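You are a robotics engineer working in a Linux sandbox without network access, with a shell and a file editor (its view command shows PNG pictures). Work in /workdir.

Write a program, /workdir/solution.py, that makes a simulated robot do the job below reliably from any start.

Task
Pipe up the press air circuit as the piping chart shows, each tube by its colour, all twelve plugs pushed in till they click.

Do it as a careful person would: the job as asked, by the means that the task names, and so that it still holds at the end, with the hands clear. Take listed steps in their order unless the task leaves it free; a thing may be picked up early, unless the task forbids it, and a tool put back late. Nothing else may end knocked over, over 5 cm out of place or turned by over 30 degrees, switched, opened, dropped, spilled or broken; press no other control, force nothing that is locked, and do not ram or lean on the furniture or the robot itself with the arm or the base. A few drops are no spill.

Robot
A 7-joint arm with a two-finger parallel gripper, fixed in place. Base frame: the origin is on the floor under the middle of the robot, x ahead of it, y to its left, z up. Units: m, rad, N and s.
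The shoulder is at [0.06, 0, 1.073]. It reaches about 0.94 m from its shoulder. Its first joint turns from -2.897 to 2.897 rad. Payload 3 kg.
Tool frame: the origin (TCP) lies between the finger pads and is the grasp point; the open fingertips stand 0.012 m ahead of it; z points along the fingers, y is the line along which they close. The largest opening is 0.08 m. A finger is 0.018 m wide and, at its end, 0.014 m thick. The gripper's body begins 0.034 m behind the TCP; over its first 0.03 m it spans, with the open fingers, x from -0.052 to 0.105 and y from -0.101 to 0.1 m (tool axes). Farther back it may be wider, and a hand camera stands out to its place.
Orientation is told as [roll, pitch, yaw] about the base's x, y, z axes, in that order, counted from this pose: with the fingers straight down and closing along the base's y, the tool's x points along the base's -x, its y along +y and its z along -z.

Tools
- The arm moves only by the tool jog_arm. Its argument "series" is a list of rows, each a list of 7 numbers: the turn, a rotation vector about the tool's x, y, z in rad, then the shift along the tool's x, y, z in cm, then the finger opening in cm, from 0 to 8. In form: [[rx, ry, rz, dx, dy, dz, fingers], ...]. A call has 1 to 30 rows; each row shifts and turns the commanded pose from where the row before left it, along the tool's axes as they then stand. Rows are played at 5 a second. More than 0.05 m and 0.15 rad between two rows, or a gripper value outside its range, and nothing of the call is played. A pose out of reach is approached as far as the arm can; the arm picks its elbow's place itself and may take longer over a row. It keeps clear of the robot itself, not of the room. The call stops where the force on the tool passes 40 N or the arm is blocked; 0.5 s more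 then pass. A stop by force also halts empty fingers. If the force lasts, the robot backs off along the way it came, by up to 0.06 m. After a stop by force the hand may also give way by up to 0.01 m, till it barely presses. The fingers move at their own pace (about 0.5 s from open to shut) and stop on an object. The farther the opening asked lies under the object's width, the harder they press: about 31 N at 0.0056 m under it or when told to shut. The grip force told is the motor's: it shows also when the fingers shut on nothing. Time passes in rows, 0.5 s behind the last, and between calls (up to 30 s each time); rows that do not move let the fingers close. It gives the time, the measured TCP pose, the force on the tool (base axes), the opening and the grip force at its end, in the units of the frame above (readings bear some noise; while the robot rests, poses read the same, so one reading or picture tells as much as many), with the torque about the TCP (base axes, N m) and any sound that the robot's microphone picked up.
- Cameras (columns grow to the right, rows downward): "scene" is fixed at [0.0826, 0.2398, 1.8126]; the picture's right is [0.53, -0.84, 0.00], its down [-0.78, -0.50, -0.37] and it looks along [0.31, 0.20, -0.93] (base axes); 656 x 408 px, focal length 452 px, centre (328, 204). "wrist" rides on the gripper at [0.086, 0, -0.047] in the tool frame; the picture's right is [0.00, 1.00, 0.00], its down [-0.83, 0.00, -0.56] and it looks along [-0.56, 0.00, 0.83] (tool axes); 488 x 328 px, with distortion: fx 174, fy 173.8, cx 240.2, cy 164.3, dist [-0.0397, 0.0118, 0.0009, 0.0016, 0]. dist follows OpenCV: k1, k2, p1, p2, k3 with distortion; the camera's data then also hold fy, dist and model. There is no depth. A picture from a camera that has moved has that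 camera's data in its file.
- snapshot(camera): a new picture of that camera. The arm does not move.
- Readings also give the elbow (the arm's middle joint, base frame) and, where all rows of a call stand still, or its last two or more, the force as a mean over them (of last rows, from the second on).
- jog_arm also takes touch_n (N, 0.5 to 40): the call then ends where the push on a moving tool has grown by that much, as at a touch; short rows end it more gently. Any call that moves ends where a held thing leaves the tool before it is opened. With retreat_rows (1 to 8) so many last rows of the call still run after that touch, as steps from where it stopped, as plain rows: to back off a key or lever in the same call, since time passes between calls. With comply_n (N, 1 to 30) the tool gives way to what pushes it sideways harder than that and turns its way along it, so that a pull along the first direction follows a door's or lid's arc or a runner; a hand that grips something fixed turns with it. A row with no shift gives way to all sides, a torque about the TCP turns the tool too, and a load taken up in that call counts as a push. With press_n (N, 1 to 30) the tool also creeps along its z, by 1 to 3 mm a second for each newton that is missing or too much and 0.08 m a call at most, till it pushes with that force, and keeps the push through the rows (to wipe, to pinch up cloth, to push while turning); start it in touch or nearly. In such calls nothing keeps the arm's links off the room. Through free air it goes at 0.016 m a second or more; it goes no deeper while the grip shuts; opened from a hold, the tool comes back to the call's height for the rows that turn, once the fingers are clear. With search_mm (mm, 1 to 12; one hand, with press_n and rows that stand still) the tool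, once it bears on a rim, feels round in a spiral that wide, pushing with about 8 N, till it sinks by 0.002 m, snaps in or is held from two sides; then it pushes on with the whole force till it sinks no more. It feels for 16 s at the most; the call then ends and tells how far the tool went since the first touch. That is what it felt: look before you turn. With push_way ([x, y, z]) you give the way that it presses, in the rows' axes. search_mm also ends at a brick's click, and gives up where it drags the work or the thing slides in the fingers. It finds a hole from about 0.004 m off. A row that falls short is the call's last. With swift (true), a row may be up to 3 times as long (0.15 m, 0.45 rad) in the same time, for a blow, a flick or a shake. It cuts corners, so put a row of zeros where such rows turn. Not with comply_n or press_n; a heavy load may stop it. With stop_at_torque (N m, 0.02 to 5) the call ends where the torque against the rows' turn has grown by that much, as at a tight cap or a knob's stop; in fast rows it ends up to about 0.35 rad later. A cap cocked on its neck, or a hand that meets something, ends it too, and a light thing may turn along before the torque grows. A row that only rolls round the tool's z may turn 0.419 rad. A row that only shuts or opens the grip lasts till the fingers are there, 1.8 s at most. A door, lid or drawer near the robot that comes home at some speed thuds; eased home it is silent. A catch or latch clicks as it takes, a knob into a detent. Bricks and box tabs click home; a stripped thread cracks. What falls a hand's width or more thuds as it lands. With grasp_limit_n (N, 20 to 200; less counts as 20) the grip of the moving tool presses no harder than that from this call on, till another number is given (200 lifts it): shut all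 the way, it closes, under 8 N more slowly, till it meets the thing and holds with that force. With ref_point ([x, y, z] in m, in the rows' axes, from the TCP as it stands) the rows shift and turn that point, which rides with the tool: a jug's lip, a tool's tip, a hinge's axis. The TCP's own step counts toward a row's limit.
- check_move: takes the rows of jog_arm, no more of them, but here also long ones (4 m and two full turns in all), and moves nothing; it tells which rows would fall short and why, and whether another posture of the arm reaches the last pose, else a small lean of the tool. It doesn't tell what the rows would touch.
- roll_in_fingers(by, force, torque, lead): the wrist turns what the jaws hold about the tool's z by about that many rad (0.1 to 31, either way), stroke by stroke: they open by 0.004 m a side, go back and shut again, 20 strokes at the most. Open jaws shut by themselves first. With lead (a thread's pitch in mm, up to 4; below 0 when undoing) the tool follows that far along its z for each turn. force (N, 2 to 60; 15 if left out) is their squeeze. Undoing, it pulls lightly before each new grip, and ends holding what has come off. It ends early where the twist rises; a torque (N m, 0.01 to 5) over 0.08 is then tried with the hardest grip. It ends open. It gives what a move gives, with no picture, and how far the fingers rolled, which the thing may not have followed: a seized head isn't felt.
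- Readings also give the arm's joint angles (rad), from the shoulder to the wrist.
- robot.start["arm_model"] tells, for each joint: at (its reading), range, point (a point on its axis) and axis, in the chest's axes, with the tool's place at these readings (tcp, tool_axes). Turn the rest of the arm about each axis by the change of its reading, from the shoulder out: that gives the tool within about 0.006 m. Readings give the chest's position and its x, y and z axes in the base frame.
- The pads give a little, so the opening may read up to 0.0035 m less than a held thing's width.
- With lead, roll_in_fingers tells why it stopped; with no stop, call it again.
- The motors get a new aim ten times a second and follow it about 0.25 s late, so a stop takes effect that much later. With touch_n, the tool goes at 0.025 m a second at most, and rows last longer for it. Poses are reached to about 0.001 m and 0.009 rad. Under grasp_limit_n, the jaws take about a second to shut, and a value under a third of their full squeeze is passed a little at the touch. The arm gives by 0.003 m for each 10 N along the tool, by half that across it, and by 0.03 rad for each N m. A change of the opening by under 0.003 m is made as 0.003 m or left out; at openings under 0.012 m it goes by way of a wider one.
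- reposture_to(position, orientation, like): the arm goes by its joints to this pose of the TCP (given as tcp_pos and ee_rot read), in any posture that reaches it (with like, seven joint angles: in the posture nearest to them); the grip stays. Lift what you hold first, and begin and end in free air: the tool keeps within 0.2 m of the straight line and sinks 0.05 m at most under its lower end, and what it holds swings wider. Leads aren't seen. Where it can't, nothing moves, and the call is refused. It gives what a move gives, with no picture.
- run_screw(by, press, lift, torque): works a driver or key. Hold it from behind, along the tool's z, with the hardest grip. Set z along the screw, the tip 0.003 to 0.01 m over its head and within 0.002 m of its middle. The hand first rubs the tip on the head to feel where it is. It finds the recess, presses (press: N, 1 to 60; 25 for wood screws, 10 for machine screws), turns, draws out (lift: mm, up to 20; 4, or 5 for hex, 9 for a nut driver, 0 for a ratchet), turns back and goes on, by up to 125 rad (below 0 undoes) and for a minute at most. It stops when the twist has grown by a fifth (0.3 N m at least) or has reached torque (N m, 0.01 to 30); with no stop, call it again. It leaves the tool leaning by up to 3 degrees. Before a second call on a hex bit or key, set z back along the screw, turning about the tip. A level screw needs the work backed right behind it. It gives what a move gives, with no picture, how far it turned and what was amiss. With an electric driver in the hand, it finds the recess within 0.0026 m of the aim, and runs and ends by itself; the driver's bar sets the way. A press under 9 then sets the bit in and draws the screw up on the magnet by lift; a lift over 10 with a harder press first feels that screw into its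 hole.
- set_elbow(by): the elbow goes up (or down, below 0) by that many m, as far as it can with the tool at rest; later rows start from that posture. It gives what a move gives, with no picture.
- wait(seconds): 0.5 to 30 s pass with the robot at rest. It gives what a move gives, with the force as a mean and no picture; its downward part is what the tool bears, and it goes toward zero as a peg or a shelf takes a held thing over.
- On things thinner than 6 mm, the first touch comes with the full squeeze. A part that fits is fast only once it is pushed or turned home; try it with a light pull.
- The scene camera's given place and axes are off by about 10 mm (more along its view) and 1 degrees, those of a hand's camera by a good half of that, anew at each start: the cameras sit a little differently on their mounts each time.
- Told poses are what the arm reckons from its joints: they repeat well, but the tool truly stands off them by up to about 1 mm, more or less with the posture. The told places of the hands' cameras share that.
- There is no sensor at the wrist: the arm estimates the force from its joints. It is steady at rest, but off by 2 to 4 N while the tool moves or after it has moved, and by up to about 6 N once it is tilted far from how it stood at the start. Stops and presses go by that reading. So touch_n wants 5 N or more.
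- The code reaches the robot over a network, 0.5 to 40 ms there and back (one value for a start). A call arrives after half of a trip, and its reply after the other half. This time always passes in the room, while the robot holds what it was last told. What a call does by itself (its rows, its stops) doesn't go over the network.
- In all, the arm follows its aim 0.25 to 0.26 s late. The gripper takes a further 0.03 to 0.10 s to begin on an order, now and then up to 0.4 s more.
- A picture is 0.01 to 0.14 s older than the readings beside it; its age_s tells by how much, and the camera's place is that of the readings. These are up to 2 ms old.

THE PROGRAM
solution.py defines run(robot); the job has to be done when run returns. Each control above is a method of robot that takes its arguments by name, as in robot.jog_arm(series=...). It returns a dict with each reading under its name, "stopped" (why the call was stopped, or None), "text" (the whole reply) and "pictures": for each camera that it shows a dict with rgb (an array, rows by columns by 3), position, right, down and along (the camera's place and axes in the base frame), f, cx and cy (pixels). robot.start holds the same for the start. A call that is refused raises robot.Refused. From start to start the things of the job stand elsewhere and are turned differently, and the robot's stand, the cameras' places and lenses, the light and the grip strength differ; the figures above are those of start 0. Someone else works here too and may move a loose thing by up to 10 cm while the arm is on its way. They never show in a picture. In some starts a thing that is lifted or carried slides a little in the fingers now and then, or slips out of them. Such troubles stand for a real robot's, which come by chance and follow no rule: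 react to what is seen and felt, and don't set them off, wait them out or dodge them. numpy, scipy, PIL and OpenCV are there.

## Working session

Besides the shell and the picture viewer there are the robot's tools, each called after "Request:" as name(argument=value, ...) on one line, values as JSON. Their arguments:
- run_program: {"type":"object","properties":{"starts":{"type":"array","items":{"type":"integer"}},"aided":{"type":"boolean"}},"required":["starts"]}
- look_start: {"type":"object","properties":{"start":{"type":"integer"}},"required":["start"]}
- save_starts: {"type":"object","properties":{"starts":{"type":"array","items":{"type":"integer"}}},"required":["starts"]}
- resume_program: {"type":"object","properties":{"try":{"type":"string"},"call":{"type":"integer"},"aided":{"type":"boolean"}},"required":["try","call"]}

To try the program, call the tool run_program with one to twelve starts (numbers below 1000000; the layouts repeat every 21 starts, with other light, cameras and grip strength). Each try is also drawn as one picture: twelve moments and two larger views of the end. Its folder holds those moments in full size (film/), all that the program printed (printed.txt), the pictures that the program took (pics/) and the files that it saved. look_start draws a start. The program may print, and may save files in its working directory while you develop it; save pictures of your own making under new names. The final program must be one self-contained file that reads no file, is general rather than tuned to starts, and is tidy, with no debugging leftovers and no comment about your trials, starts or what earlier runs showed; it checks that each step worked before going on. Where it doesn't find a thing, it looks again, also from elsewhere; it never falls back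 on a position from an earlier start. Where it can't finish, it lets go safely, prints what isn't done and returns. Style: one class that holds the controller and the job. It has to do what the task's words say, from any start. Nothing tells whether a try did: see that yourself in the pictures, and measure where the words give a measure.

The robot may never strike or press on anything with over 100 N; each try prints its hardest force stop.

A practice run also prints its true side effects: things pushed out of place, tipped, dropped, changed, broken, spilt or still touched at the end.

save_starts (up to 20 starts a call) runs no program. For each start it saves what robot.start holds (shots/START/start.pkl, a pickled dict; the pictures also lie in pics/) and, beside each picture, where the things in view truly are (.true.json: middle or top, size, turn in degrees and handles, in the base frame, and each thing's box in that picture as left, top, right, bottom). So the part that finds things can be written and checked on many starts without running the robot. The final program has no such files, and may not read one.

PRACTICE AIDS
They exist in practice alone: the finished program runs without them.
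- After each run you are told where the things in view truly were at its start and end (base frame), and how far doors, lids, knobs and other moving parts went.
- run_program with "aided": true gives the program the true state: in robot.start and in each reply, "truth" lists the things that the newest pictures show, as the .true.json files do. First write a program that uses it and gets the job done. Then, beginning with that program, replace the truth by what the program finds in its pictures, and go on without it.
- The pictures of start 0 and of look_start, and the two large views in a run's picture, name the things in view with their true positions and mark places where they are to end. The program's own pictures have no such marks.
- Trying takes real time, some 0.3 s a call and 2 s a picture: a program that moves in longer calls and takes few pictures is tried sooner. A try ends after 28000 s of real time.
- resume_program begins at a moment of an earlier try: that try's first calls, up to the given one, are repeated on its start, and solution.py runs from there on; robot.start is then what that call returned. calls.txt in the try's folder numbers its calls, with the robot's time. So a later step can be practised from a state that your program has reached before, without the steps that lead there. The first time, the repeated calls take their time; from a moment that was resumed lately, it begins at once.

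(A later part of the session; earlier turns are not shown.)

```bash
cd /workdir && cmp solution.py main.py && echo same && wc -l solution.py && ls runs | tail -5
```

```text
same
1293 solution.py
043_start731561
043_start73468
043_start791992
043_start899455
043_start952332
```

```bash
cd /workdir && sed -n 1,520p solution.py
```

```text
"""Pipe up the press air circuit: six coloured tubes, twelve push-in plugs.

The work is planned in a bench frame: the origin lies on the table under the middle of the row of
ports, x points into the ports, y to the left along the row and z up. A pose of the hand is
[x, y, z, heading, tilt, roll]; at heading 0 and a positive tilt the fingers lean toward the ports.
"""
from itertools import product
from types import SimpleNamespace

import cv2
import numpy as np
from scipy import ndimage
from scipy.optimize import least_squares
from scipy.spatial import cKDTree
from scipy.spatial.transform import Rotation

COLOURS = ("red", "yellow", "blue", "green", "black", "white")

# The chart leans back behind the row. It is measured to the right and up from the middle of its line of ports.
CHART_LEAN = np.radians(30)
CHART_Z = 0.152
CHART_BOXES = ((-0.113, -0.041), (-0.026, 0.026), (0.041, 0.113))
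CHART_BOX_HEIGHT = 0.082
CHART_PORTS = np.array([-184, -149.5, -98, -77.5, -57, -12, 12, 57, 77.5, 98, 149.5, 184]) / 1000
CHART_INKS = np.array([[0.82, 0.26, 0.26], [1.03, 0.89, 0.32], [0.28, 0.52, 0.96],
                       [0.28, 0.62, 0.41], [0.22, 0.22, 0.23], [1.08, 1.1, 1.15]])

# The row of blocks; ports are listed from left to right.
BENCH_HEIGHT = 0.74
PORT_NAMES = ("ram cylinder DOWN", "ram cylinder UP", "ram valve A", "ram valve B", "ram valve P",
              "manifold RAM", "manifold TRAY", "tray valve P", "tray valve A", "tray valve B",
              "tray cylinder IN", "tray cylinder OUT")
PORT_Y = np.array([0.320, 0.260, 0.171, 0.135, 0.099, 0.021, -0.021, -0.099, -0.135, -0.171, -0.260, -0.320])
PORT_Z = 0.036
BLOCKS = ((0, 1), (2, 3, 4), (5, 6), (7, 8, 9), (10, 11))
VALVE_Y = 0.135

# A plug, measured along its axis from the front of its sleeve.
PLUG_RADIUS = 0.007
SLEEVE_RINGS = ((0.0, PLUG_RADIUS), (-0.024, PLUG_RADIUS), (-0.029, 0.004))
STEM = 0.0122
GRIP_BACK = 0.0155
SEATED_GAP = 0.0028

# A tail is a tube with one plug in: its length from the back of that plug, and how far it straightens once laid.
TAIL_LENGTH = 0.29
TAIL_SPRING = 0.19

# From the middle of a loose tube to the tip of a plug, and how far a lifted half of it hangs down.
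HALF_TUBE = 0.17
HALF_DROOP = 0.125

# The hand.
SHOULDER = np.array([0.06, 0.0, 1.073])
FINGERS_DOWN = np.diag([-1.0, 1.0, -1.0])
HAND_BOXES = (((-0.032, 0.032), (-0.102, 0.102), (-0.11, -0.034)),
              ((-0.052, -0.032), (-0.03, 0.03), (-0.11, -0.049)),
              ((0.068, 0.108), (-0.025, 0.025), (-0.075, -0.034)))
HAND_POINTS = np.array([[x, y, z] for bx, by, bz in HAND_BOXES
                        for x in bx for y in np.linspace(*by, 5) for z in np.linspace(*bz, 4)])
FINGER_THICK = 0.014
STRETCH = 0.70
WRIST_TURN = np.radians([-110.0, 200.0])
WORK_TILT = 0.33
JAW = 0.022
PRESS_RISES = (0.0008, 0.002, -0.0005)
TRAVEL_Z = 0.12
HANG_Z = 0.30
REST = np.array([-0.2, 0.0, 0.36, 0.0, 0.0, 0.0])

UP = np.array([0.0, 0.0, 1.0])
FAR_AWAY = np.array([9.0, 9.0])


class Setback(Exception):
    """A step did not work; the table has to be looked at again."""


# ---------------------------------------------------------------- geometry

def direction(heading):
    return np.array([np.cos(heading), np.sin(heading), 0.0])


def sideways(heading):
    return direction(heading + np.pi / 2)


def turn_z(angle):
    return np.array([direction(angle), sideways(angle), UP]).T


def unwrap(angle, lowest):
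    return (angle - lowest) % (2 * np.pi) + lowest


def hand_axes(pose):
    return Rotation.from_euler("ZXY", [pose[3], pose[5], -pose[4]]).as_matrix() @ FINGERS_DOWN


def hand_pose(point, heading, tilt, roll=0.0):
    return np.array([*point, heading, tilt, roll], float)


def shifted(pose, shift):
    return pose + np.r_[shift, 0.0, 0.0, 0.0]


def at_height(pose, z):
    return shifted(pose, (z - pose[2]) * UP)


def tip_depth(tilt):
    """How far the lowest edge of the fingertips lies under the TCP."""
    return 0.012 * np.cos(tilt) + 0.009 * abs(np.sin(tilt))


def tube_grasp(point, heading):
    """The pose that takes a tube from above with the very fingertips, so as to leave any tube under it."""
    return at_height(hand_pose(point, heading, 0.0), tip_depth(0.0) + max(0.0006, point[2] - 0.0042))


def clears_blocks(pose):
    """Whether the hand's body stays off the blocks, their fittings and the chart behind them."""
    x, y, z = (pose[:3] + HAND_POINTS @ hand_axes(pose).T).T
    limit = np.where(z < 0.075, -0.005, np.where(z < 0.118, 0.012, 0.04 + 0.3 * z))
    return bool(np.all((x < limit) | (np.abs(y) > 0.40)))


def tail_point(port, slant, length=TAIL_LENGTH):
    """The place and heading, at some length, of a tube that curves out of a port to end at that slant to the left."""
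    turn = slant * (length / TAIL_LENGTH) ** 0.6
    root = np.array([-0.03, PORT_Y[port], 0.0])
    return root + length * np.cos(0.3 * turn) * direction(np.pi - turn), np.pi - 1.5 * turn


def cheapest(options):
    return min(options, key=lambda option: option[0])


def points_in_box(points, centre, heading, along, across):
    """How many of the points lie in a rectangle that is laid out along a heading."""
    rel = points - centre[:2]
    a, b = rel @ direction(heading)[:2], rel @ sideways(heading)[:2]
    return int(np.sum((a > along[0]) & (a < along[1]) & (np.abs(b) < across)))


# ---------------------------------------------------------------- pictures

def make_view(picture):
    u, _, vt = np.linalg.svd(np.array([picture["right"], picture["down"], picture["along"]], float).T)
    fx, fy = picture["f"], picture.get("fy", picture["f"])
    lens = np.array([[fx, 0, picture["cx"]], [0, fy, picture["cy"]], [0, 0, 1.0]])
    return SimpleNamespace(rgb=picture["rgb"].astype(np.float32), lens=lens,
                           dist=np.array(picture.get("dist", np.zeros(5)), float),
                           told_axes=u @ vt, told_place=np.array(picture["position"], float),
                           last_row=picture["rgb"].shape[0] - 1)


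def place_view(view, origin, yaw, mount):
    """Express the camera in the bench frame, corrected by how it sits on its mount."""
    back = turn_z(-yaw)
    view.axes = back @ view.told_axes @ cv2.Rodrigues(np.array(mount[:3]))[0]
    view.place = back @ (view.told_place + view.told_axes @ mount[3:] - origin)
    return view


def project(view, points):
    q = (points - view.place) @ view.axes
    x, y = np.moveaxis(np.clip(q[..., :2] / np.maximum(q[..., 2:], 1e-4), -2.5, 2.5), -1, 0)
    k1, k2, p1, p2, k3 = view.dist
    r2 = x * x + y * y
    gain = 1 + r2 * (k1 + r2 * (k2 + r2 * k3))
    bent = np.stack([x * gain + 2 * p1 * x * y + p2 * (r2 + 2 * x * x),
                     y * gain + p1 * (r2 + 2 * y * y) + 2 * p2 * x * y], -1)
    return bent * np.diag(view.lens)[:2] + view.lens[:2, 2]


def cast(view, pixels, axis, value):
    """Where the rays through the pixels meet the plane on which one coordinate has that value."""
    flat = cv2.undistortPoints(np.array(pixels, float).reshape(-1, 1, 2), view.lens, view.dist).reshape(-1, 2)
    rays = np.c_[flat, np.ones(len(flat))] @ view.axes.T
    return view.place + rays * ((value - view.place[axis]) / rays[:, axis])[:, None]


def sample(view, points):
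    """The colours seen at a grid of points, and which of them show in the picture short of the fingers."""
    u, v = np.moveaxis(project(view, points).astype(np.float32), -1, 0)
    seen = (u >= 0) & (u <= view.rgb.shape[1] - 1) & (v >= 0) & (v <= view.last_row)
    return cv2.remap(view.rgb, u, v, cv2.INTER_LINEAR), seen


def level_grid(xs, ys, z, cell):
    x, y = np.meshgrid(np.arange(*xs, cell), np.arange(*ys, cell), indexing="ij")
    return np.stack([x, y, np.full_like(x, z)], -1)


def grid_round(point, span, z, cell):
    return level_grid((point[0] - span, point[0] + span), (point[1] - span, point[1] + span), z, cell)


def along_rays(eye, points, z):
    """The points at a height on the lines from the eye through the given points."""
    return eye + (points - eye) * ((eye[2] - z) / (eye[2] - points[..., 2]))[..., None]


def block_masks(rgb):
    """Pixels painted like the blue valve, the red manifold and the green valve."""
    r, g, b = np.moveaxis(rgb + 8, -1, 0)
    return (b > 1.25 * r) & (b > 1.1 * g), (r > 1.8 * g) & (r > 1.8 * b), (g > 1.15 * r) & (g > 1.12 * b)


def spot_row(view, shoulder):
    """A rough place and heading of the row, from its three coloured blocks; None if they don't show."""
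    cell = 0.005
    grid = grid_round(shoulder, 1.1, 0.055, cell)
    blue, red, green = (cv2.blur(m.astype(np.float32), (9, 9)) for m in block_masks(sample(view, grid)[0]))
    cells = np.argwhere((red > 0.2) & (np.linalg.norm(grid[..., :2] - shoulder[:2], axis=2) < 0.92))
    best = (0.45, None)
    for heading in np.radians(np.arange(0, 360, 3)) if len(cells) else ():
        def share(paint, x, y):
            step = (x * direction(heading) + y * sideways(heading))[:2] / cell
            return ndimage.map_coordinates(paint, (cells + step).T, order=1)
        score = np.cbrt(share(red, 0, 0) * np.prod(
            [sum(share(paint, 0, side * VALVE_Y + dy) for dy in (-0.03, 0, 0.03)) / 3
             * (1 - share(paint, -0.09, side * VALVE_Y)) for paint, side in ((blue, 1), (green, -1))], 0))
        if score.max() > best[0]:
            best = (score.max(), (grid[tuple(cells[score.argmax()])] * [1, 1, 0] - 0.02 * direction(heading), heading))
    return best[1]


def find_rings(view, span):
    """The pixels at the middles of the brass port rings, sought on the plane of the blocks' faces."""
    cell = 0.0005
    y, z = np.meshgrid(np.arange(-0.42, 0.42, cell), np.arange(PORT_Z - span, PORT_Z + span, cell))
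    r, g, b = cv2.split(sample(view, np.stack([np.zeros_like(y), y, z], -1))[0])
    brass = np.clip((np.minimum(r, 1.4 * g) - 1.25 * b) / (r + 15), 0, 0.5)
    dx, dy = np.meshgrid(np.arange(-24, 25), np.arange(-24, 25))
    radius = np.hypot(dx, dy) * cell

    def band_mean(image, inner, outer):
        band = ((radius >= inner) & (radius <= outer)).astype(np.float32)
        return cv2.filter2D(image, -1, band / band.sum())

    score = (np.clip(band_mean(brass, 0.0045, 0.007) - band_mean(brass, 0.0095, 0.012), 0, 1)
             * np.clip(1 - band_mean(r, 0, 0.0022) / (band_mean(r, 0.0045, 0.007) + 1), 0, 1))
    rim = (radius > 0.0048) & (radius < 0.006)
    found = []
    for row, col in np.argwhere((score == ndimage.maximum_filter(score, 25)) & (score > 0.015)):
        middle = np.array([col, row], float)
        for _ in range(6):
            patch = cv2.getRectSubPix(r, radius.shape, tuple(middle))
            dark = np.clip(0.85 * np.median(patch[rim]) - patch, 0, None) * (radius < 0.005)
            middle += np.array([np.sum(dark * dx), np.sum(dark * dy)]) / (dark.sum() + 1e-6)
        around = cv2.getRectSubPix(brass, radius.shape, tuple(middle))[rim]
        if np.hypot(*(middle - [col, row])) < 4 and np.percentile(around, 10) > 0.4 * np.median(around):
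            found.append((score[row, col], 0.0, y[0, 0] + middle[0] * cell, z[0, 0] + middle[1] * cell))
    if len(found) < 3:
        return np.zeros((0, 2))
    found = np.array(found)
    return project(view, found[found[:, 0] > 0.35 * np.sort(found[:, 0])[-3], 1:])


def match_row(view):
    """The middle and heading of the row from the pattern of its rings; None if too few of them fit."""
    pixels = find_rings(view, 0.07)
    if len(pixels) < 8:
        return None
    rings = cast(view, pixels, 2, PORT_Z)[:, :2] @ [1, 1j]
    first, second = np.triu_indices(len(PORT_Y), 3)
    best = (7.0, None)
    for p in rings:
        for q in rings:
            for a, scale in zip(first, (p - q) / (PORT_Y[first] - PORT_Y[second])):
                if abs(abs(scale) - 1) < 0.08 and abs(np.angle(scale / 1j)) < 0.35:
                    middle = p - scale * PORT_Y[a]
                    miss = np.abs((middle + scale * PORT_Y)[:, None] - rings).min(1)
                    score = np.clip(1 - (miss / 0.008) ** 2, 0, 1).sum()
                    if score > best[0]:
                        best = (score, (np.array([middle.real, middle.imag, 0.0]), np.angle(scale / 1j)))
    return best[1]


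def chart_points(place, right, up):
    """Points of the chart; its place is [x, y, heading], and many places may be given at once."""
    x, y, heading = np.moveaxis(np.array(place, float)[..., None, :], -1, 0)
    flat = x + 1j * y + (up * np.sin(CHART_LEAN) - 1j * right) * np.exp(1j * heading)
    return np.stack([flat.real, flat.imag, np.broadcast_to(CHART_Z + up * np.cos(CHART_LEAN), flat.shape)], -1)


def read_chart(view):
    """The colour in which each port is drawn; None unless the chart shows clearly."""
    paints = cv2.GaussianBlur(np.dstack(block_masks(view.rgb)).astype(np.float32), (0, 0), 1.0)
    rises = np.linspace(0.008, CHART_BOX_HEIGHT - 0.004, 8)
    probes = np.array([(side + way * 0.002 * sign, up, box, sign) for box, sides in enumerate(CHART_BOXES)
                       for side, way in zip(sides, (1, -1)) for sign in (1, -1) for up in rises])

    def scores(places):
        u, v = np.moveaxis(project(view, chart_points(places, probes[:, 0], probes[:, 1])), -1, 0)
        seen = ndimage.map_coordinates(paints, [v, u, np.broadcast_to(probes[:, 2], u.shape)], order=1)
        return 2 * np.mean(seen * probes[:, 3], -1)

    places = np.mgrid[0.12:0.33:0.01, -0.3:0.3:0.004, -0.4:0.41:0.1].reshape(3, -1).T
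    place = places[scores(places).argmax()]
    for zoom in (1.0, 0.5, 0.25):
        places = place + zoom * np.mgrid[-5:6, -5:6, -5:6].reshape(3, -1).T * [0.003, 0.001, 0.025]
        place = places[scores(places).argmax()]
    right, up = np.meshgrid(np.linspace(-0.002, 0.002, 3), np.linspace(-0.002, 0.002, 3))
    lines = np.array([sample(view, chart_points([place], port + right.ravel(), up.ravel()))[0].mean((0, 1))
                      for port in CHART_PORTS])
    paper = np.median(sample(view, chart_points([place], np.linspace(-0.19, 0.19, 50), -0.125))[0][0], 0)
    tints = np.log((lines + 5) / (paper + 5))[:, None] - np.log(CHART_INKS)
    inks = np.linalg.norm(tints - 0.4 * tints.mean(-1, keepdims=True), axis=-1).argmin(1)
    if scores([place])[0] < 0.3 or np.any(np.bincount(inks, minlength=6) != 2):
        return None
    return tuple(COLOURS[ink] for ink in inks)


def find_edge(view):
    """How far before the blocks the table's top ends."""
    grid = level_grid((-0.42, -0.2), (-0.25, 0.25), 0.0, 0.001)
    rgb, seen = sample(view, grid)
    rise = ndimage.gaussian_filter1d(rgb.sum(-1), 1.5, axis=0, order=1) * ndimage.binary_erosion(seen, iterations=6)
    return grid[np.median(rise, axis=1).argmax(), 0, 0]


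def tube_masks(view, grid, edge):
    """For each colour, the cells of a level grid that show it, judged against the table round them."""
    rgb, seen = sample(view, grid)
    behind = along_rays(view.place, grid, 0.0)[..., 0]
    seen &= behind < -0.002
    table = seen & (behind > edge + 0.003)
    step = max(1, round(0.004 / (grid[1, 0, 0] - grid[0, 0, 0])))
    if not table[::step, ::step].any():
        return {name: np.zeros_like(seen) for name in (*COLOURS, "brass")}
    coarse, bare = rgb[::step, ::step], table[::step, ::step]
    tint = np.log(coarse + 6) - np.log(coarse[..., 1:2] + 6)
    bare = bare & (np.linalg.norm(tint - np.median(tint[bare], 0), axis=-1) < 0.15)
    nearest = ndimage.distance_transform_edt(~ndimage.binary_erosion(bare, border_value=1),
                                             return_distances=False, return_indices=True)
    ground = ndimage.median_filter(coarse[tuple(nearest)], (13, 13, 1), mode="mirror")
    ground = cv2.resize(cv2.blur(ground, (3, 3)), rgb.shape[1::-1])
    r, g, b = np.moveaxis(np.log((rgb + 6) / (ground + 6)), -1, 0)
    warm, cool, light = r - g, b - g, (r + g + b) / 3
    gold = (cool < -0.42) & (np.abs(warm) < 0.45)
    masks = {"red": (warm > 0.36) & (cool > -0.35), "blue": (cool - warm > 0.55) & (cool > 0.17),
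             "green": (warm < -0.28) & (cool < 0.1), "yellow": gold & (g > -0.22) & (warm < 0.16)}
    masks["brass"] = gold & ~masks["yellow"]
    plain = table & ~np.any(list(masks.values()), 0)
    masks["black"] = plain & (light < -0.58)
    masks["white"] = plain & (cool - 0.5 * warm > 0.10) & (light > -0.02 + 0.5 * np.maximum(cool - warm - 0.35, 0))
    core = np.ones((round(0.75 * step),) * 2, bool)
    masks["white"] = ndimage.binary_opening(masks["white"], core)
    return {name: mask & seen for name, mask in masks.items()}


def drop_specks(mask, least):
    _, labels, stats, _ = cv2.connectedComponentsWithStats(mask.astype(np.uint8))
    return mask & (stats[:, cv2.CC_STAT_AREA] >= least)[labels]


def find_plugs(mask, brass, grid):
    """The sleeves in one colour's mask, best first, each as the place of its front and its heading."""
    cell = grid[1, 0, 0] - grid[0, 0, 0]
    soft, gold = (ndimage.gaussian_filter(m.astype(np.float32), 0.001 / cell) for m in (mask, brass))
    thick = ndimage.gaussian_filter(soft, 0.004 / cell)
    headings = np.radians(np.arange(0, 360, 6))
    nudges = level_grid((-0.006, 0.0061), (-0.006, 0.0061), 0, 0.001)[..., :2].reshape(-1, 2) @ [1, 1j]
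    plugs = []
    for peak in np.argwhere((thick == ndimage.maximum_filter(thick, round(0.025 / cell))) & (thick > 0.68)):
        middles = grid[tuple(peak)][:2] @ [1, 1j] + nudges

        def share(image, alongs, acrosses):
            spots = np.add.outer(np.array(alongs), 1j * np.array(acrosses)).ravel() / 1000
            at = middles[:, None, None] + np.exp(1j * headings)[:, None] * spots - grid[0, 0, :2] @ [1, 1j]
            return ndimage.map_coordinates(image, [at.real / cell, at.imag / cell], order=1).mean(-1)

        score = (share(soft, (-10, -5, 0, 5, 10), (-4.5, 0, 4.5)) - share(soft, (-10, -5, 0, 5, 10), (-10, 10))
                 - 0.4 * share(soft, (15, -20), (-5.5, 5.5)) - 0.3 * share(soft, (28, 32), (-3, 0, 3))
                 + 0.3 * share(soft, (-17, -22, -28), (0,)) + 0.2 * share(gold, (16, 20), (0,)))
        i, j = np.unravel_index(score.argmax(), score.shape)
        front = np.array([middles[i].real, middles[i].imag, PLUG_RADIUS]) + 0.012 * direction(headings[j])
        if score.max() > 0.8 and all(np.linalg.norm(front - p.front) > 0.012 for p in plugs):
            plugs.append(SimpleNamespace(front=front, heading=headings[j], pitch=0.0, score=score.max()))
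    return sorted(plugs, key=lambda p: -p.score)


def plug_axis(plug):
    return np.cos(plug.pitch) * direction(plug.heading) + np.sin(plug.pitch) * UP


def grip_point(plug):
    return plug.front - GRIP_BACK * plug_axis(plug)


def sharp_edges(view, grid, mask):
    """The points of a fine level grid, on or beside a mask, at which the picture has a sharp edge."""
    rgb = sample(view, grid)[0]
    even = np.clip(cv2.GaussianBlur(rgb, (0, 0), 1.0) * 170 / np.percentile(rgb[..., 1], 75), 0, 255)
    edges = cv2.Canny(even.astype(np.uint8), 50, 80, L2gradient=True) > 0
    return grid[edges & (ndimage.distance_transform_edt(~mask) < 12)]


def outline_gaps(plug, eye, points):
    """How many millimetres points of a level plane lie outside the sleeve's outline, as seen from the eye."""
    if not len(points):
        return np.zeros(0)
    axis, side = plug_axis(plug), sideways(plug.heading)
    angles = np.linspace(0, 2 * np.pi, 20, endpoint=False)[:, None]
    circle = np.cos(angles) * side + np.sin(angles) * np.cross(axis, side)
    body = np.vstack([plug.front + along * axis + radius * circle for along, radius in SLEEVE_RINGS])
    flat = 1000 * along_rays(eye, body, points[0, 2])[:, :2]
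    hull = flat[cv2.convexHull(np.float32(flat), returnPoints=False).ravel()] @ [1, 1j]
    sides = np.roll(hull, -1) - hull
    return (-(1000 * points[:, :2] @ [[1], [1j]] - hull) / (sides / np.abs(sides))).imag.max(1)


def outline_cover(plug, outlines):
    return sum(np.exp(-(outline_gaps(plug, *outline) / 0.6) ** 2).sum() for outline in outlines)


def fit_plug(plug, eye, outlines):
    """Fit a sleeve, roughly seen from the eye, to edge points that come with their camera's place for each view.

    The plug is taken to lie flat unless it fits clearly better with its front or its rear raised.
    """
    def posed(x):
        front, rear = x[3:] if len(x) > 3 else (0.0, 0.0)
        return SimpleNamespace(front=np.r_[x[:2], PLUG_RADIUS + front], heading=x[2],
                               pitch=np.arctan2(front - rear, -SLEEVE_RINGS[1][0]))

    def fit(*lifts):
        x = np.r_[(plug.front + (eye - plug.front) * sum(lifts[:1]) / eye[2])[:2], plug.heading, lifts]
        for gate in (4.0, 2.0, 1.2):
            near = [(at, points[np.abs(outline_gaps(posed(x), at, points)) < gate]) for at, points in outlines]
            if min(len(points) for _, points in near) < 30:
                break
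            x = least_squares(lambda x: np.concatenate([outline_gaps(posed(x), *outline) for outline in near]), x,
                              loss="cauchy", f_scale=gate / 4, x_scale=[1, 1, 50, 1, 1][:len(x)],
                              bounds=([-9, -9, -99, 0, 0][:len(x)], np.inf)).x
        fitted = posed(x)
        fitted.cover = outline_cover(fitted, outlines)
        return fitted

    flat = fit()
    guesses = ((0.0005, 0.002), (0.006, 0.006), (0.006, 0.001), (0.001, 0.006), (0.014, 0.014))
    raised = max((fit(*lifts) for lifts in guesses), key=lambda fitted: fitted.cover)
    return raised if raised.cover > 1.15 * flat.cover else flat


def port_gap(view, port, colour, edge):
    """How far a sleeve stands off its port, from where it narrows; infinite if no plug of that colour is in."""
    cell = 0.0005
    grid = level_grid((-0.11, 0.0), PORT_Y[port] + np.array([-0.05, 0.05]), PORT_Z, cell)
    root = (np.abs(grid[..., 0] + 0.034) < 0.008) & (np.abs(grid[..., 1] - PORT_Y[port]) < 0.002)
    if tube_masks(view, grid, edge)[colour][root].mean() < 0.3:
        return np.inf
    strip = level_grid((-0.048, -0.021), PORT_Y[port] + np.array([-0.012, 0.0121]), PORT_Z, cell)
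    tones = np.log(sample(view, strip)[0] + 6)
    sleeve = np.median(tones[-4:, 14:-14], (0, 1))
    beside = np.median(tones[:, np.r_[-6:6]], 1)[:, None]
    widths = cell * np.sum(np.linalg.norm(tones - sleeve, axis=-1) < np.linalg.norm(tones - beside, axis=-1), 1)
    return cell * np.sum(widths > 1.4 * PLUG_RADIUS) - 0.007


# ---------------------------------------------------------------- controller and job

class PressPiping:
    """Drives the arm and does the job."""

    def __init__(self, robot):
        self.robot = robot
        self.reading = robot.start
        self.origin, self.yaw = BENCH_HEIGHT * UP, 0.0
        self.mount = np.zeros(6)
        self.opening = 0.08
        self.aim = self.pose()
        self.clicked = False
        self.edge = -0.32
        self.piping = None
        self.seated = []
        self.unclicked = set()
        self.inspections = 0
        self.pressed = []
        self.tidied = []
        self.tubes = {}
        self.failed_spots = []
        self.hole_offsets = []

    # -- the arm

    def shoulder(self):
        return turn_z(-self.yaw) @ (SHOULDER - self.origin)

    def bearing(self, point):
        rel = point[:2] - self.shoulder()[:2]
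        return np.arctan2(rel[1], rel[0])

    def pose(self):
        """The measured pose; the last joint tells which whole turn its heading is in."""
        back = turn_z(-self.yaw)
        point = back @ (np.array(self.reading["tcp_pos"]) - self.origin)
        heading, roll, lean = Rotation.from_matrix(
            back @ Rotation.from_euler("xyz", self.reading["ee_rot"]).as_matrix()).as_euler("ZXY")
        heading = unwrap(heading, self.bearing(point) - self.reading["joint angles"][6] - np.pi)
        return hand_pose(point, heading, -lean, roll)

    def wrist_heading(self, point, heading):
        return unwrap(heading, self.bearing(point) + WRIST_TURN.mean() - np.pi)

    def within_wrist(self, point, heading):
        return np.clip(heading, *(self.bearing(point) + WRIST_TURN + [0.03, -0.03]))

    def stretch(self, pose):
        """How far the wrist is from the shoulder."""
        fingers = hand_axes(pose)[:, 2]
        wrist = pose[:3] - 0.207 * fingers - self.shoulder()
        return np.hypot(wrist @ fingers, np.linalg.norm(np.cross(wrist, fingers)) - 0.088)

    def reaches(self, pose):
```

```bash
cd /workdir && sed -n 520,920p solution.py
```

```text
    def reaches(self, pose):
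        return 0.25 < self.stretch(pose) < STRETCH and WRIST_TURN[0] < pose[3] - self.bearing(pose) < WRIST_TURN[1]

    def within_reach(self, pose):
        return shifted(pose, min(0.0, STRETCH - self.stretch(pose)) * direction(self.bearing(pose)))

    def play(self, poses, step=0.045, **options):
        """Lead the commanded pose through the poses; returns why the arm stopped, if it did."""
        rows = []
        for goal in poses:
            start, change = self.aim, goal - self.aim
            count = max(1, int(np.ceil(max(np.linalg.norm(change[:3]) / step, np.linalg.norm(change[3:]) / 0.125))))
            for i in range(1, count + 1):
                axes, following = hand_axes(self.aim), start + change * i / count
                turn = Rotation.from_matrix(axes.T @ hand_axes(following)).as_rotvec()
                rows.append(np.r_[turn, 100 * axes.T @ (following - self.aim)[:3], 100 * self.opening].tolist())
                self.aim = following
        for i in range(0, len(rows), 30):
            self.reading = self.robot.jog_arm(series=rows[i:i + 30], **options)
            self.clicked |= any(word in str(self.reading.get("heard")) for word in ("snap", "click"))
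            if self.reading["stopped"] or "out of reach" in self.reading["text"]:
                self.aim = self.pose()
                return self.reading["stopped"] or "the arm came to the end of its reach"
        return None

    def move(self, *poses, step=0.045):
        """Go through free air and make sure of having arrived."""
        self.aim = self.pose()
        stopped = self.play([*map(self.within_reach, poses[:-1]), poses[-1]], step)
        miss = self.pose() - poses[-1]
        if stopped or np.linalg.norm(miss[:3]) > 0.008 or np.abs(miss[3:]).max() > 0.06:
            raise Setback(stopped or "the arm did not get there")

    def travel(self, goal):
        """Go up, across above everything on the table, round the robot's own column, and down."""
        start = self.pose()
        start, end = at_height(start, max(start[2], TRAVEL_Z)), at_height(goal, max(goal[2], TRAVEL_Z))
        middle = (start + end) / 2
        reach = [np.linalg.norm((p[:3] - self.shoulder())[:2]) for p in (start, middle, end)]
        outward = min(0.38, (reach[0] + reach[2]) / 2) - reach[1]
        detour = [shifted(middle, outward * direction(self.bearing(middle)))] if outward > 0.02 else []
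        self.move(start, *detour, end, goal, goal)

    def mind_posture(self):
        """The elbow drifts round as the wrist turns, till joints run out; set it straight high over the table."""
        if abs(self.reading["joint angles"][2]) > 0.65:
            self.aim = self.pose()
            self.play([self.within_reach(at_height(self.aim, 0.25)), REST])
            self.reading = self.robot.reposture_to(position=self.reading["tcp_pos"], orientation=self.reading["ee_rot"],
                                                   like=[self.yaw, -0.2, 0.0, 2.3, 0.0, 1.1, 0.0])

    def push_felt(self):
        return -np.dot(self.reading["wrist_force"], direction(self.yaw))

    def set_fingers(self, opening):
        self.opening = opening
        self.play([self.aim] * 3)
        return self.reading["gripper_width"]

    def lower(self, goal):
        """Go down ever more slowly to the goal or to the first touch; returns the pose reached."""
        self.aim = self.pose()
        gap = self.aim[2] - goal[2]
        rows = [shifted(goal, height * UP) for height in np.r_[np.arange(gap, 0.003, -0.0025), 0.002, 0.001, 0.0]]
        if self.play(rows, touch_n=7) and self.pose()[2] > goal[2] + 0.003:
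            self.play([goal], step=0.001, touch_n=7)
        return self.pose()

    def descend(self, goal):
        """Go over to a pose on the table and down to it, feeling the way from where seated plugs may be met."""
        self.move(at_height(goal, self.pose()[2]), at_height(goal, max(goal[2] + 0.018, 0.06 * (goal[0] > -0.075))))
        return self.lower(goal)

    def look(self):
        view = place_view(make_view(self.robot.snapshot(camera="wrist")["pictures"]["wrist"]),
                          self.origin, self.yaw, self.mount)
        pose = self.pose()
        view.last_row = project(view, pose[:3] + hand_axes(pose) @ [0.009, 0.0, 0.012])[1] - 4
        return view

    def look_from(self, pose):
        self.travel(self.within_reach(pose))
        return self.look()

    def side_views(self, point, grasp, height):
        """Two pictures of a point that is to be grasped, from either side of the grasp."""
        outward = sideways(grasp[3]) * (-1 if sideways(grasp[3])[0] > 0 else 1)
        views = []
        for aside, go in ((0.06, self.travel), (-0.04, lambda goal: self.move(goal, goal))):
            beside = point + aside * outward + 0.035 * direction(grasp[3])
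            station = at_height(hand_pose(beside, grasp[3], 0.05), height)
            while not clears_blocks(station):
                station[2] += 0.01
            if not self.reaches(station):
                station = at_height(shifted(grasp, aside * outward), station[2] + 0.02)
            go(station)
            views.append(self.look())
        return views

    # -- finding the row of ports

    def set_frame(self, point, heading):
        self.origin = self.origin + turn_z(self.yaw) @ point
        self.yaw = unwrap(self.yaw + heading, -np.pi)

    def rough_rows(self):
        """Guesses at the row, from the start's pictures and then from a look round."""
        def guess(picture):
            return spot_row(place_view(make_view(picture), self.origin, self.yaw, np.zeros(6)), self.shoulder())

        for camera in ("scene", "wrist"):
            yield guess(self.robot.start["pictures"][camera])
        for bearing in np.radians([45, 0, -45, -90, -45, 0, 45, 90]):
            heading = unwrap(bearing - self.yaw, -np.pi)
            self.travel(at_height(hand_pose(self.shoulder() + 0.38 * direction(heading), heading, 0.15), 0.36))
            for camera in ("wrist", "scene"):
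                yield guess(self.robot.snapshot(camera=camera)["pictures"][camera])

    def confirm_row(self, rough):
        self.set_frame(*rough)
        for y in (0.0, 0.06):
            match = match_row(self.look_from(hand_pose([-0.18, y, 0.22], 0.0, 0.3)))
            if match:
                self.set_frame(*match)
                return self.calibrate()
        return False

    def find_row(self):
        return any(self.attempt(self.confirm_row, rough) for rough in self.rough_rows() if rough)

    def calibrate(self):
        """Look at the rings from many sides; solve for the row's place and the camera's mount together."""
        stations = ((-0.06, 0.26, 0.10, 0.0, 0.35, 0.0), (-0.08, 0.12, 0.12, 0.7, 0.1, 0.0),
                    (-0.06, 0.10, 0.13, -0.6, 0.55, 0.0), (-0.07, 0.0, 0.13, 0.0, 0.3, 0.4),
                    (-0.06, 0.0, 0.10, 0.0, 0.0, 0.0), (-0.06, 0.0, 0.13, 0.0, 0.6, 0.0),
                    (-0.07, 0.0, 0.13, 0.0, 0.3, -0.4), (-0.06, -0.10, 0.13, 0.6, 0.55, 0.0),
                    (-0.08, -0.12, 0.12, -0.7, 0.1, 0.0), (-0.06, -0.26, 0.10, 0.0, 0.35, 0.0))
        views = [self.look()] + [self.look_from(np.array(station)) for station in stations]
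        ports = np.c_[np.zeros(12), PORT_Y, np.full(12, PORT_Z)]
        x = np.r_[self.origin, self.yaw, self.mount]
        for gate in (0.025, 0.006):
            sightings = []
            for view in views:
                pixels = find_rings(place_view(view, x[:3], x[3], x[4:]), gate + 0.015)
                if len(pixels):
                    miss = np.linalg.norm(cast(view, pixels, 0, 0.0)[:, None] - ports, axis=2)
                    sightings.append((view, ports[miss.argmin(1)][miss.min(1) < gate], pixels[miss.min(1) < gate]))
            if sum(len(pixels) for _, _, pixels in sightings) < 30:
                return False
            fit = least_squares(lambda x: np.concatenate(
                [(project(place_view(view, x[:3], x[3], x[4:]), points) - pixels).ravel()
                 for view, points, pixels in sightings]), x, loss="soft_l1", f_scale=0.5, x_scale=0.001)
            x = fit.x
        if np.median(np.abs(fit.fun)) > 0.6:
            return False
        self.origin, self.yaw, self.mount = x[:3], x[3], x[4:]
        return True

    def read_chart_from(self, point):
        self.opening = 0.08
        self.piping = read_chart(self.look_from(hand_pose(point, 0.0, 0.9)))
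        return self.piping is not None

    def study_chart(self):
        stations = ((-0.02, 0.0, 0.27), (-0.02, 0.08, 0.26), (-0.02, -0.08, 0.26), (-0.06, 0.0, 0.29))
        return any(self.attempt(self.read_chart_from, point) for point in stations)

    # -- finding the tubes

    def ports_of(self, colour):
        """The right-hand port comes first: from there the wrist has room to turn the other plug round."""
        return [port for port in reversed(range(12)) if self.piping[port] == colour]

    def open_ports(self, colour):
        return [port for port in self.ports_of(colour) if port not in self.seated]

    def tail_ports(self):
        return [port for port in self.seated if self.open_ports(self.piping[port])]

    def survey(self):
        """Map the table from above: where each tube lies or hangs, and its loose plugs."""
        self.opening = 0.08
        stations = (-0.28, 0.0, 0.28) if self.pose()[1] < 0 else (0.28, 0.0, -0.28)
        views = [self.look_from(hand_pose([-0.16, y, 0.22], 0.0, -0.32)) for y in stations]
        self.edge = find_edge(views[1])
        self.map_tubes(views)

    def tubes_with(self, loose_ends):
        return [colour for colour in COLOURS if len(self.open_ports(colour)) == loose_ends]

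    def tube_height(self, colour, points):
        """About how high a tube runs at these points: it sinks from its ports toward the table."""
        held = [port for port in self.ports_of(colour) if port in self.seated]
        if len(held) == 1:
            return np.interp(np.hypot(points[:, 0], points[:, 1] - PORT_Y[held[0]]), (0.05, 0.2), (PORT_Z, 0.005))
        return np.full(len(points), 0.03 if held else 0.005)

    def map_tubes(self, views):
        grid = level_grid((-0.38, 0.0), (-0.58, 0.58), 0.005, 0.001)
        eyes = np.array([view.place for view in views])

        def nearest_view(points):
            return np.abs(points[..., 1:2] - eyes[:, 1]).argmin(-1)

        layers = [tube_masks(view, grid, self.edge) for view in views]
        mosaic = {name: np.choose(nearest_view(grid), [layer[name] for layer in layers]) for name in layers[0]}
        overhead = ndimage.binary_dilation(
            np.any([mosaic[colour] & (colour not in self.tubes_with(2)) for colour in COLOURS], 0), iterations=4)
        for colour in COLOURS:
            points = [level_grid((-0.06, 0.0), PORT_Y[port] + np.array([-0.003, 0.003]), PORT_Z, 0.001).reshape(-1, 3)
                      for port in self.ports_of(colour) if port in self.seated]
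            for index, (eye, layer) in enumerate(zip(eyes, layers)):
                flat = true = grid[drop_specks(layer[colour], 80)]
                for _ in range(2):
                    true = along_rays(eye, flat, self.tube_height(colour, true))
                points.append(true[nearest_view(true) == index])
            points, loose_ends = np.vstack(points), len(self.open_ports(colour))
            points = points[points[:, 0] > (-1.0 if loose_ends else -0.2)]
            mask = drop_specks(mosaic[colour], 80)
            pieces = np.bincount(ndimage.label(mask | overhead, np.ones((3, 3)))[0][mask])
            clear_of_ports = grid[..., 0] < (-1.0, -0.07, 0.0)[loose_ends]
            plugs = find_plugs(mask & clear_of_ports, mosaic["brass"], grid)[:loose_ends]
            stem = level_grid((0.0, STEM), (-0.002, 0.0021), 0.0, 0.001).reshape(-1, 3)
            body = np.vstack([points] + [plug.front + stem @ turn_z(plug.heading).T for plug in plugs])
            self.tubes[colour] = SimpleNamespace(
                points=points, lying=body[body[:, 2] < 0.013, :2], hanging=body[body[:, 2] >= 0.013, :2],
                pieces=int(np.sum(pieces > 150)), plugs=plugs)

    def others(self, colour, kind):
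        return np.vstack([getattr(tube, kind) for name, tube in self.tubes.items() if name != colour])

    def room_from(self, colour):
        """A function that gives, for points, how far the other tubes are from each, up to 0.06 m."""
        tree = cKDTree(np.vstack([self.others(colour, "lying"), self.others(colour, "hanging"), FAR_AWAY]))
        return lambda points: np.minimum(tree.query(np.atleast_2d(points)[:, :2])[0], 0.06)

    def at_risk(self, colour):
        """Whether a loose tube might fall off the table, or be shut in by the tubes that hang over it."""
        tube, hanging = self.tubes[colour], cKDTree(np.vstack([self.others(colour, "hanging"), FAR_AWAY]))
        covered = hanging.query(tube.lying)[0] < 0.008
        return tube.pieces == 1 and bool(np.any(covered | (tube.lying[:, 0] < self.edge + 0.008)))

    def free_run(self, colour, point, across):
        """How far a lane that leads from a point away from the blocks is free of hanging tubes."""
        ahead, aside = (point[:2] - self.others(colour, "hanging")).T
        return np.min(ahead[(ahead > 0) & (np.abs(aside) < across)], initial=np.inf)

    def failures_at(self, point):
        return sum(np.linalg.norm(point[:2] - spot[:2]) < 0.015 for spot in self.failed_spots)

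    def blocked(self, colour, point, heading):
        """Whether another tube is where the open fingers come down astride a point."""
        across = JAW / 2 + FINGER_THICK
        return (points_in_box(self.others(colour, "lying"), point, heading, (-0.011, 0.011), across) > 8
                or points_in_box(self.others(colour, "hanging"), point, heading, (-0.022, 0.008), across + 0.008) > 8)

    def grasp_cost(self, colour, point, pose):
        """How awkward it is to grasp at a point; None if the hand can't get there or has failed there twice."""
        if not (self.reaches(pose) and clears_blocks(pose)) or self.failures_at(point) >= 2:
            return None
        lying, hanging, heading = self.others(colour, "lying"), self.others(colour, "hanging"), pose[3]
        return (0.7 * (points_in_box(lying, point, heading, (-0.016, 0.016), JAW / 2 + FINGER_THICK + 0.005) > 8)
                + 1.5 * (points_in_box(hanging, point, heading, (-0.12, -0.07), 0.025) > 8)
                + 0.5 * (points_in_box(hanging, point, heading, (-0.05, 0.03), 0.1) > 8)
                + 2.0 * self.failures_at(point))

    def plug_grasp(self, colour, plug):
        """The pose that takes a plug from behind, as low as the table allows.

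        At the end of the wrist's range the hand may stand a little askew: the fingers turn the plug as they shut.
        """
        point, tilt = grip_point(plug), min(WORK_TILT + plug.pitch, WORK_TILT + 0.03)
        second = len(self.open_ports(colour)) == 1
        heading = unwrap(plug.heading, -0.6) if second else self.wrist_heading(point, plug.heading)
        pose = hand_pose(point, np.clip(self.within_wrist(point, heading), heading - 0.25, heading + 0.25), tilt)
        depth = max(0.004, (tip_depth(tilt) + 0.0006 - point[2]) / np.cos(tilt))
        return shifted(pose, -depth * hand_axes(pose)[:, 2])

    # -- choosing what to do next

    def tail_slants(self, colour, port):
        """Slants at which a tube may run out of a port, each with how ill its far plug would lie there; best first."""
        room, choices = self.room_from(colour), []
        for slant in np.radians(np.arange(12, 58, 3)):
            front, heading = tail_point(port, slant)
            if self.reaches(hand_pose(front, heading, WORK_TILT)):
                free = room(front - np.outer([0.005, 0.015, 0.03], direction(heading))).min()
                choices.append((40 * max(0.045 - free, 0.0) + 0.5 * abs(slant - 0.5), slant))
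        return sorted(choices) or [(2.0, 0.5)]

    def starting_cost(self, colour):
        """How ill it suits to begin with a tube; best is one on top, near the blocks, with room for its tail."""
        tube, (right, left) = self.tubes[colour], self.ports_of(colour)
        encloses = any(left < self.ports_of(other)[0] < right for other in self.tubes_with(2))
        crowded = self.tail_slants(colour, right)[0][0]
        return 2.0 * min(tube.pieces - 1, 2) + 1.5 * crowded + 0.5 * encloses - 8 * tube.lying[:, 0].min()

    def take(self, *colours):
        """Connect the handiest loose plug of these colours; False if none can be taken."""
        choices = []
        for colour in colours:
            for plug in self.tubes[colour].plugs:
                grasp = self.plug_grasp(colour, plug)
                cost = self.grasp_cost(colour, grip_point(plug), grasp)
                if cost is not None and not self.blocked(colour, grip_point(plug), grasp[3]):
                    if len(self.open_ports(colour)) == 2:
                        cost += self.starting_cost(colour) + 0.1 * abs(grasp[3])
                    choices.append((cost + 3 * abs(np.sin(grasp[3] - plug.heading)), colour, plug))
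        if choices:
            self.connect(*cheapest(choices)[1:])
        return bool(choices)

    def hemmed_in(self, colour):
        """Whether a loose tube lies so near the blocks that the hand gets at neither plug."""
        tube = self.tubes[colour]
        if len(self.open_ports(colour)) < 2 or not len(tube.lying) or tube.lying[:, 0].min() < -0.16:
            return False
        grasps = [self.plug_grasp(colour, plug) for plug in tube.plugs]
        return not any(clears_blocks(pose) and self.reaches(pose) for pose in grasps)

    def tube_spots(self, colour):
        """Points along the middle of a tube, about 0.01 m apart, each with the tube's heading there."""
        points = self.tubes[colour].points
        spots = []
        for point in points[::7]:
            near = points[np.linalg.norm((points - point)[:, :2], axis=1) < 0.013]
            middle = near.mean(0)
            if len(near) > 80 and all(np.linalg.norm(middle - spot) > 0.01 for spot, _ in spots):
                (narrow, long), axes = np.linalg.eigh(np.cov(near[:, :2].T))
                if long > 6 * narrow:
                    spots.append((middle, np.arctan2(axes[1, 1], axes[0, 1])))
        return spots

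    def step(self):
        """Do the most useful next thing; False if there is none.

        Half-connected tubes come first, the one that was laid last before those under it; then loose ones at risk.
        """
        loose = sorted(self.tubes_with(2), key=lambda colour: self.tubes[colour].pieces)
        urgent = [colour for colour in loose if self.at_risk(colour)]
        tails = [self.piping[port] for port in reversed(self.tail_ports())]
        return (any(self.take(colour) or self.swing(colour, 3) for colour in tails[:1])
                or any(self.rake(colour) for colour in loose if self.hemmed_in(colour))
                or self.take(*urgent) or any(self.relay(colour, 2) for colour in urgent)
                or self.take(*loose)
                or any(self.relay(colour, 3) for colour in loose)
                or any(self.take(colour) or self.swing(colour, 8) for colour in tails)
                or any(self.rake(colour) or self.relay(colour, 6) for colour in loose)
                or any(self.relay(colour, 8, cramped=True) for colour in loose))

    # -- making room

    def rake(self, colour):
        """Draw one end of a loose tube away from the blocks with the shut fingers, stopping short of hanging tubes."""
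        tube, room, options = self.tubes[colour], self.room_from(colour), []
        lying, hanging = np.vstack([tube.lying, self.others(colour, "lying")]), self.others(colour, "hanging")
        for spot, heading in self.tube_spots(colour):
            if spot[0] < -0.16 or abs(np.cos(heading)) > 0.75 or self.failures_at(spot) >= 2:
                continue
            ends = tube.lying[[tube.lying[:, 1].argmin(), tube.lying[:, 1].argmax()]]
            end = ends[np.linalg.norm(ends - spot[:2], axis=1).argmin()]
            inward = np.linalg.norm(end - spot[:2])
            beside = tube.lying[np.abs(tube.lying[:, 1] - spot[1]) < 0.016]
            start = hand_pose([beside[:, 0].max() + 0.011, spot[1], tip_depth(WORK_TILT) + 0.0012], 0.0, WORK_TILT)
            if (inward < 0.03 or not clears_blocks(start)
                    or points_in_box(lying, start, 0.0, (-0.007, 0.013), 0.016) > 8
                    or points_in_box(hanging, start, 0.0, (-0.02, 0.013), 0.02) > 8):
                continue
            wanted = 0.012 + max(0.03, (end[0] + 0.15) * (1 - 3.0 * inward))
            pull = min(wanted, self.free_run(colour, start, 0.02) - 0.02)
            cost = 15 * abs(inward - 0.07) - 25 * room([-0.15, end[1]])[0] + 3 * self.failures_at(spot)
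            if pull > 0.025:
                options.append((cost + 8 * (1 - pull / wanted), spot, start, pull))
        if not options or self.tidied.count((colour, "rake")) >= 6:
            return False
        _, spot, start, pull = cheapest(options)
        print(f"drawing the {colour} tube away from the blocks")
        self.tidied.append((colour, "rake"))
        self.failed_spots.append(spot)
        self.opening = 0.0
        self.travel(at_height(start, TRAVEL_Z))
        if self.descend(start)[2] > start[2] + 0.0025:
            raise Setback("the fingers did not get down behind the tube")
        self.play([shifted(start, [-pull, 0, 0])], step=0.005, touch_n=15)
        self.move(shifted(self.pose(), [0.008, 0, 0.003]), at_height(self.pose(), TRAVEL_Z))
        return True

    def tube_grasps(self, colour, spot, heading):
        """Costs and poses for taking a tube at a spot, with the hand either way round."""
        for way in (heading, heading + np.pi):
            grasp = tube_grasp(spot, self.wrist_heading(spot, way))
            cost = self.grasp_cost(colour, spot, grasp)
            if cost is not None:
                yield cost + 0.2 * abs(grasp[3] - self.bearing(spot) - WRIST_TURN.mean()), grasp

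    def trace_tail(self, colour, port):
        """Follow a tail out of its port: its spots with their headings, their lengths, and how it runs on from each."""
        spots, chain = self.tube_spots(colour), [(np.array([0.0, PORT_Y[port], PORT_Z]), 0.0)]
        while spots:
            spots.sort(key=lambda spot: -np.linalg.norm((spot[0] - chain[-1][0])[:2]))
            chain.append(spots.pop())
```

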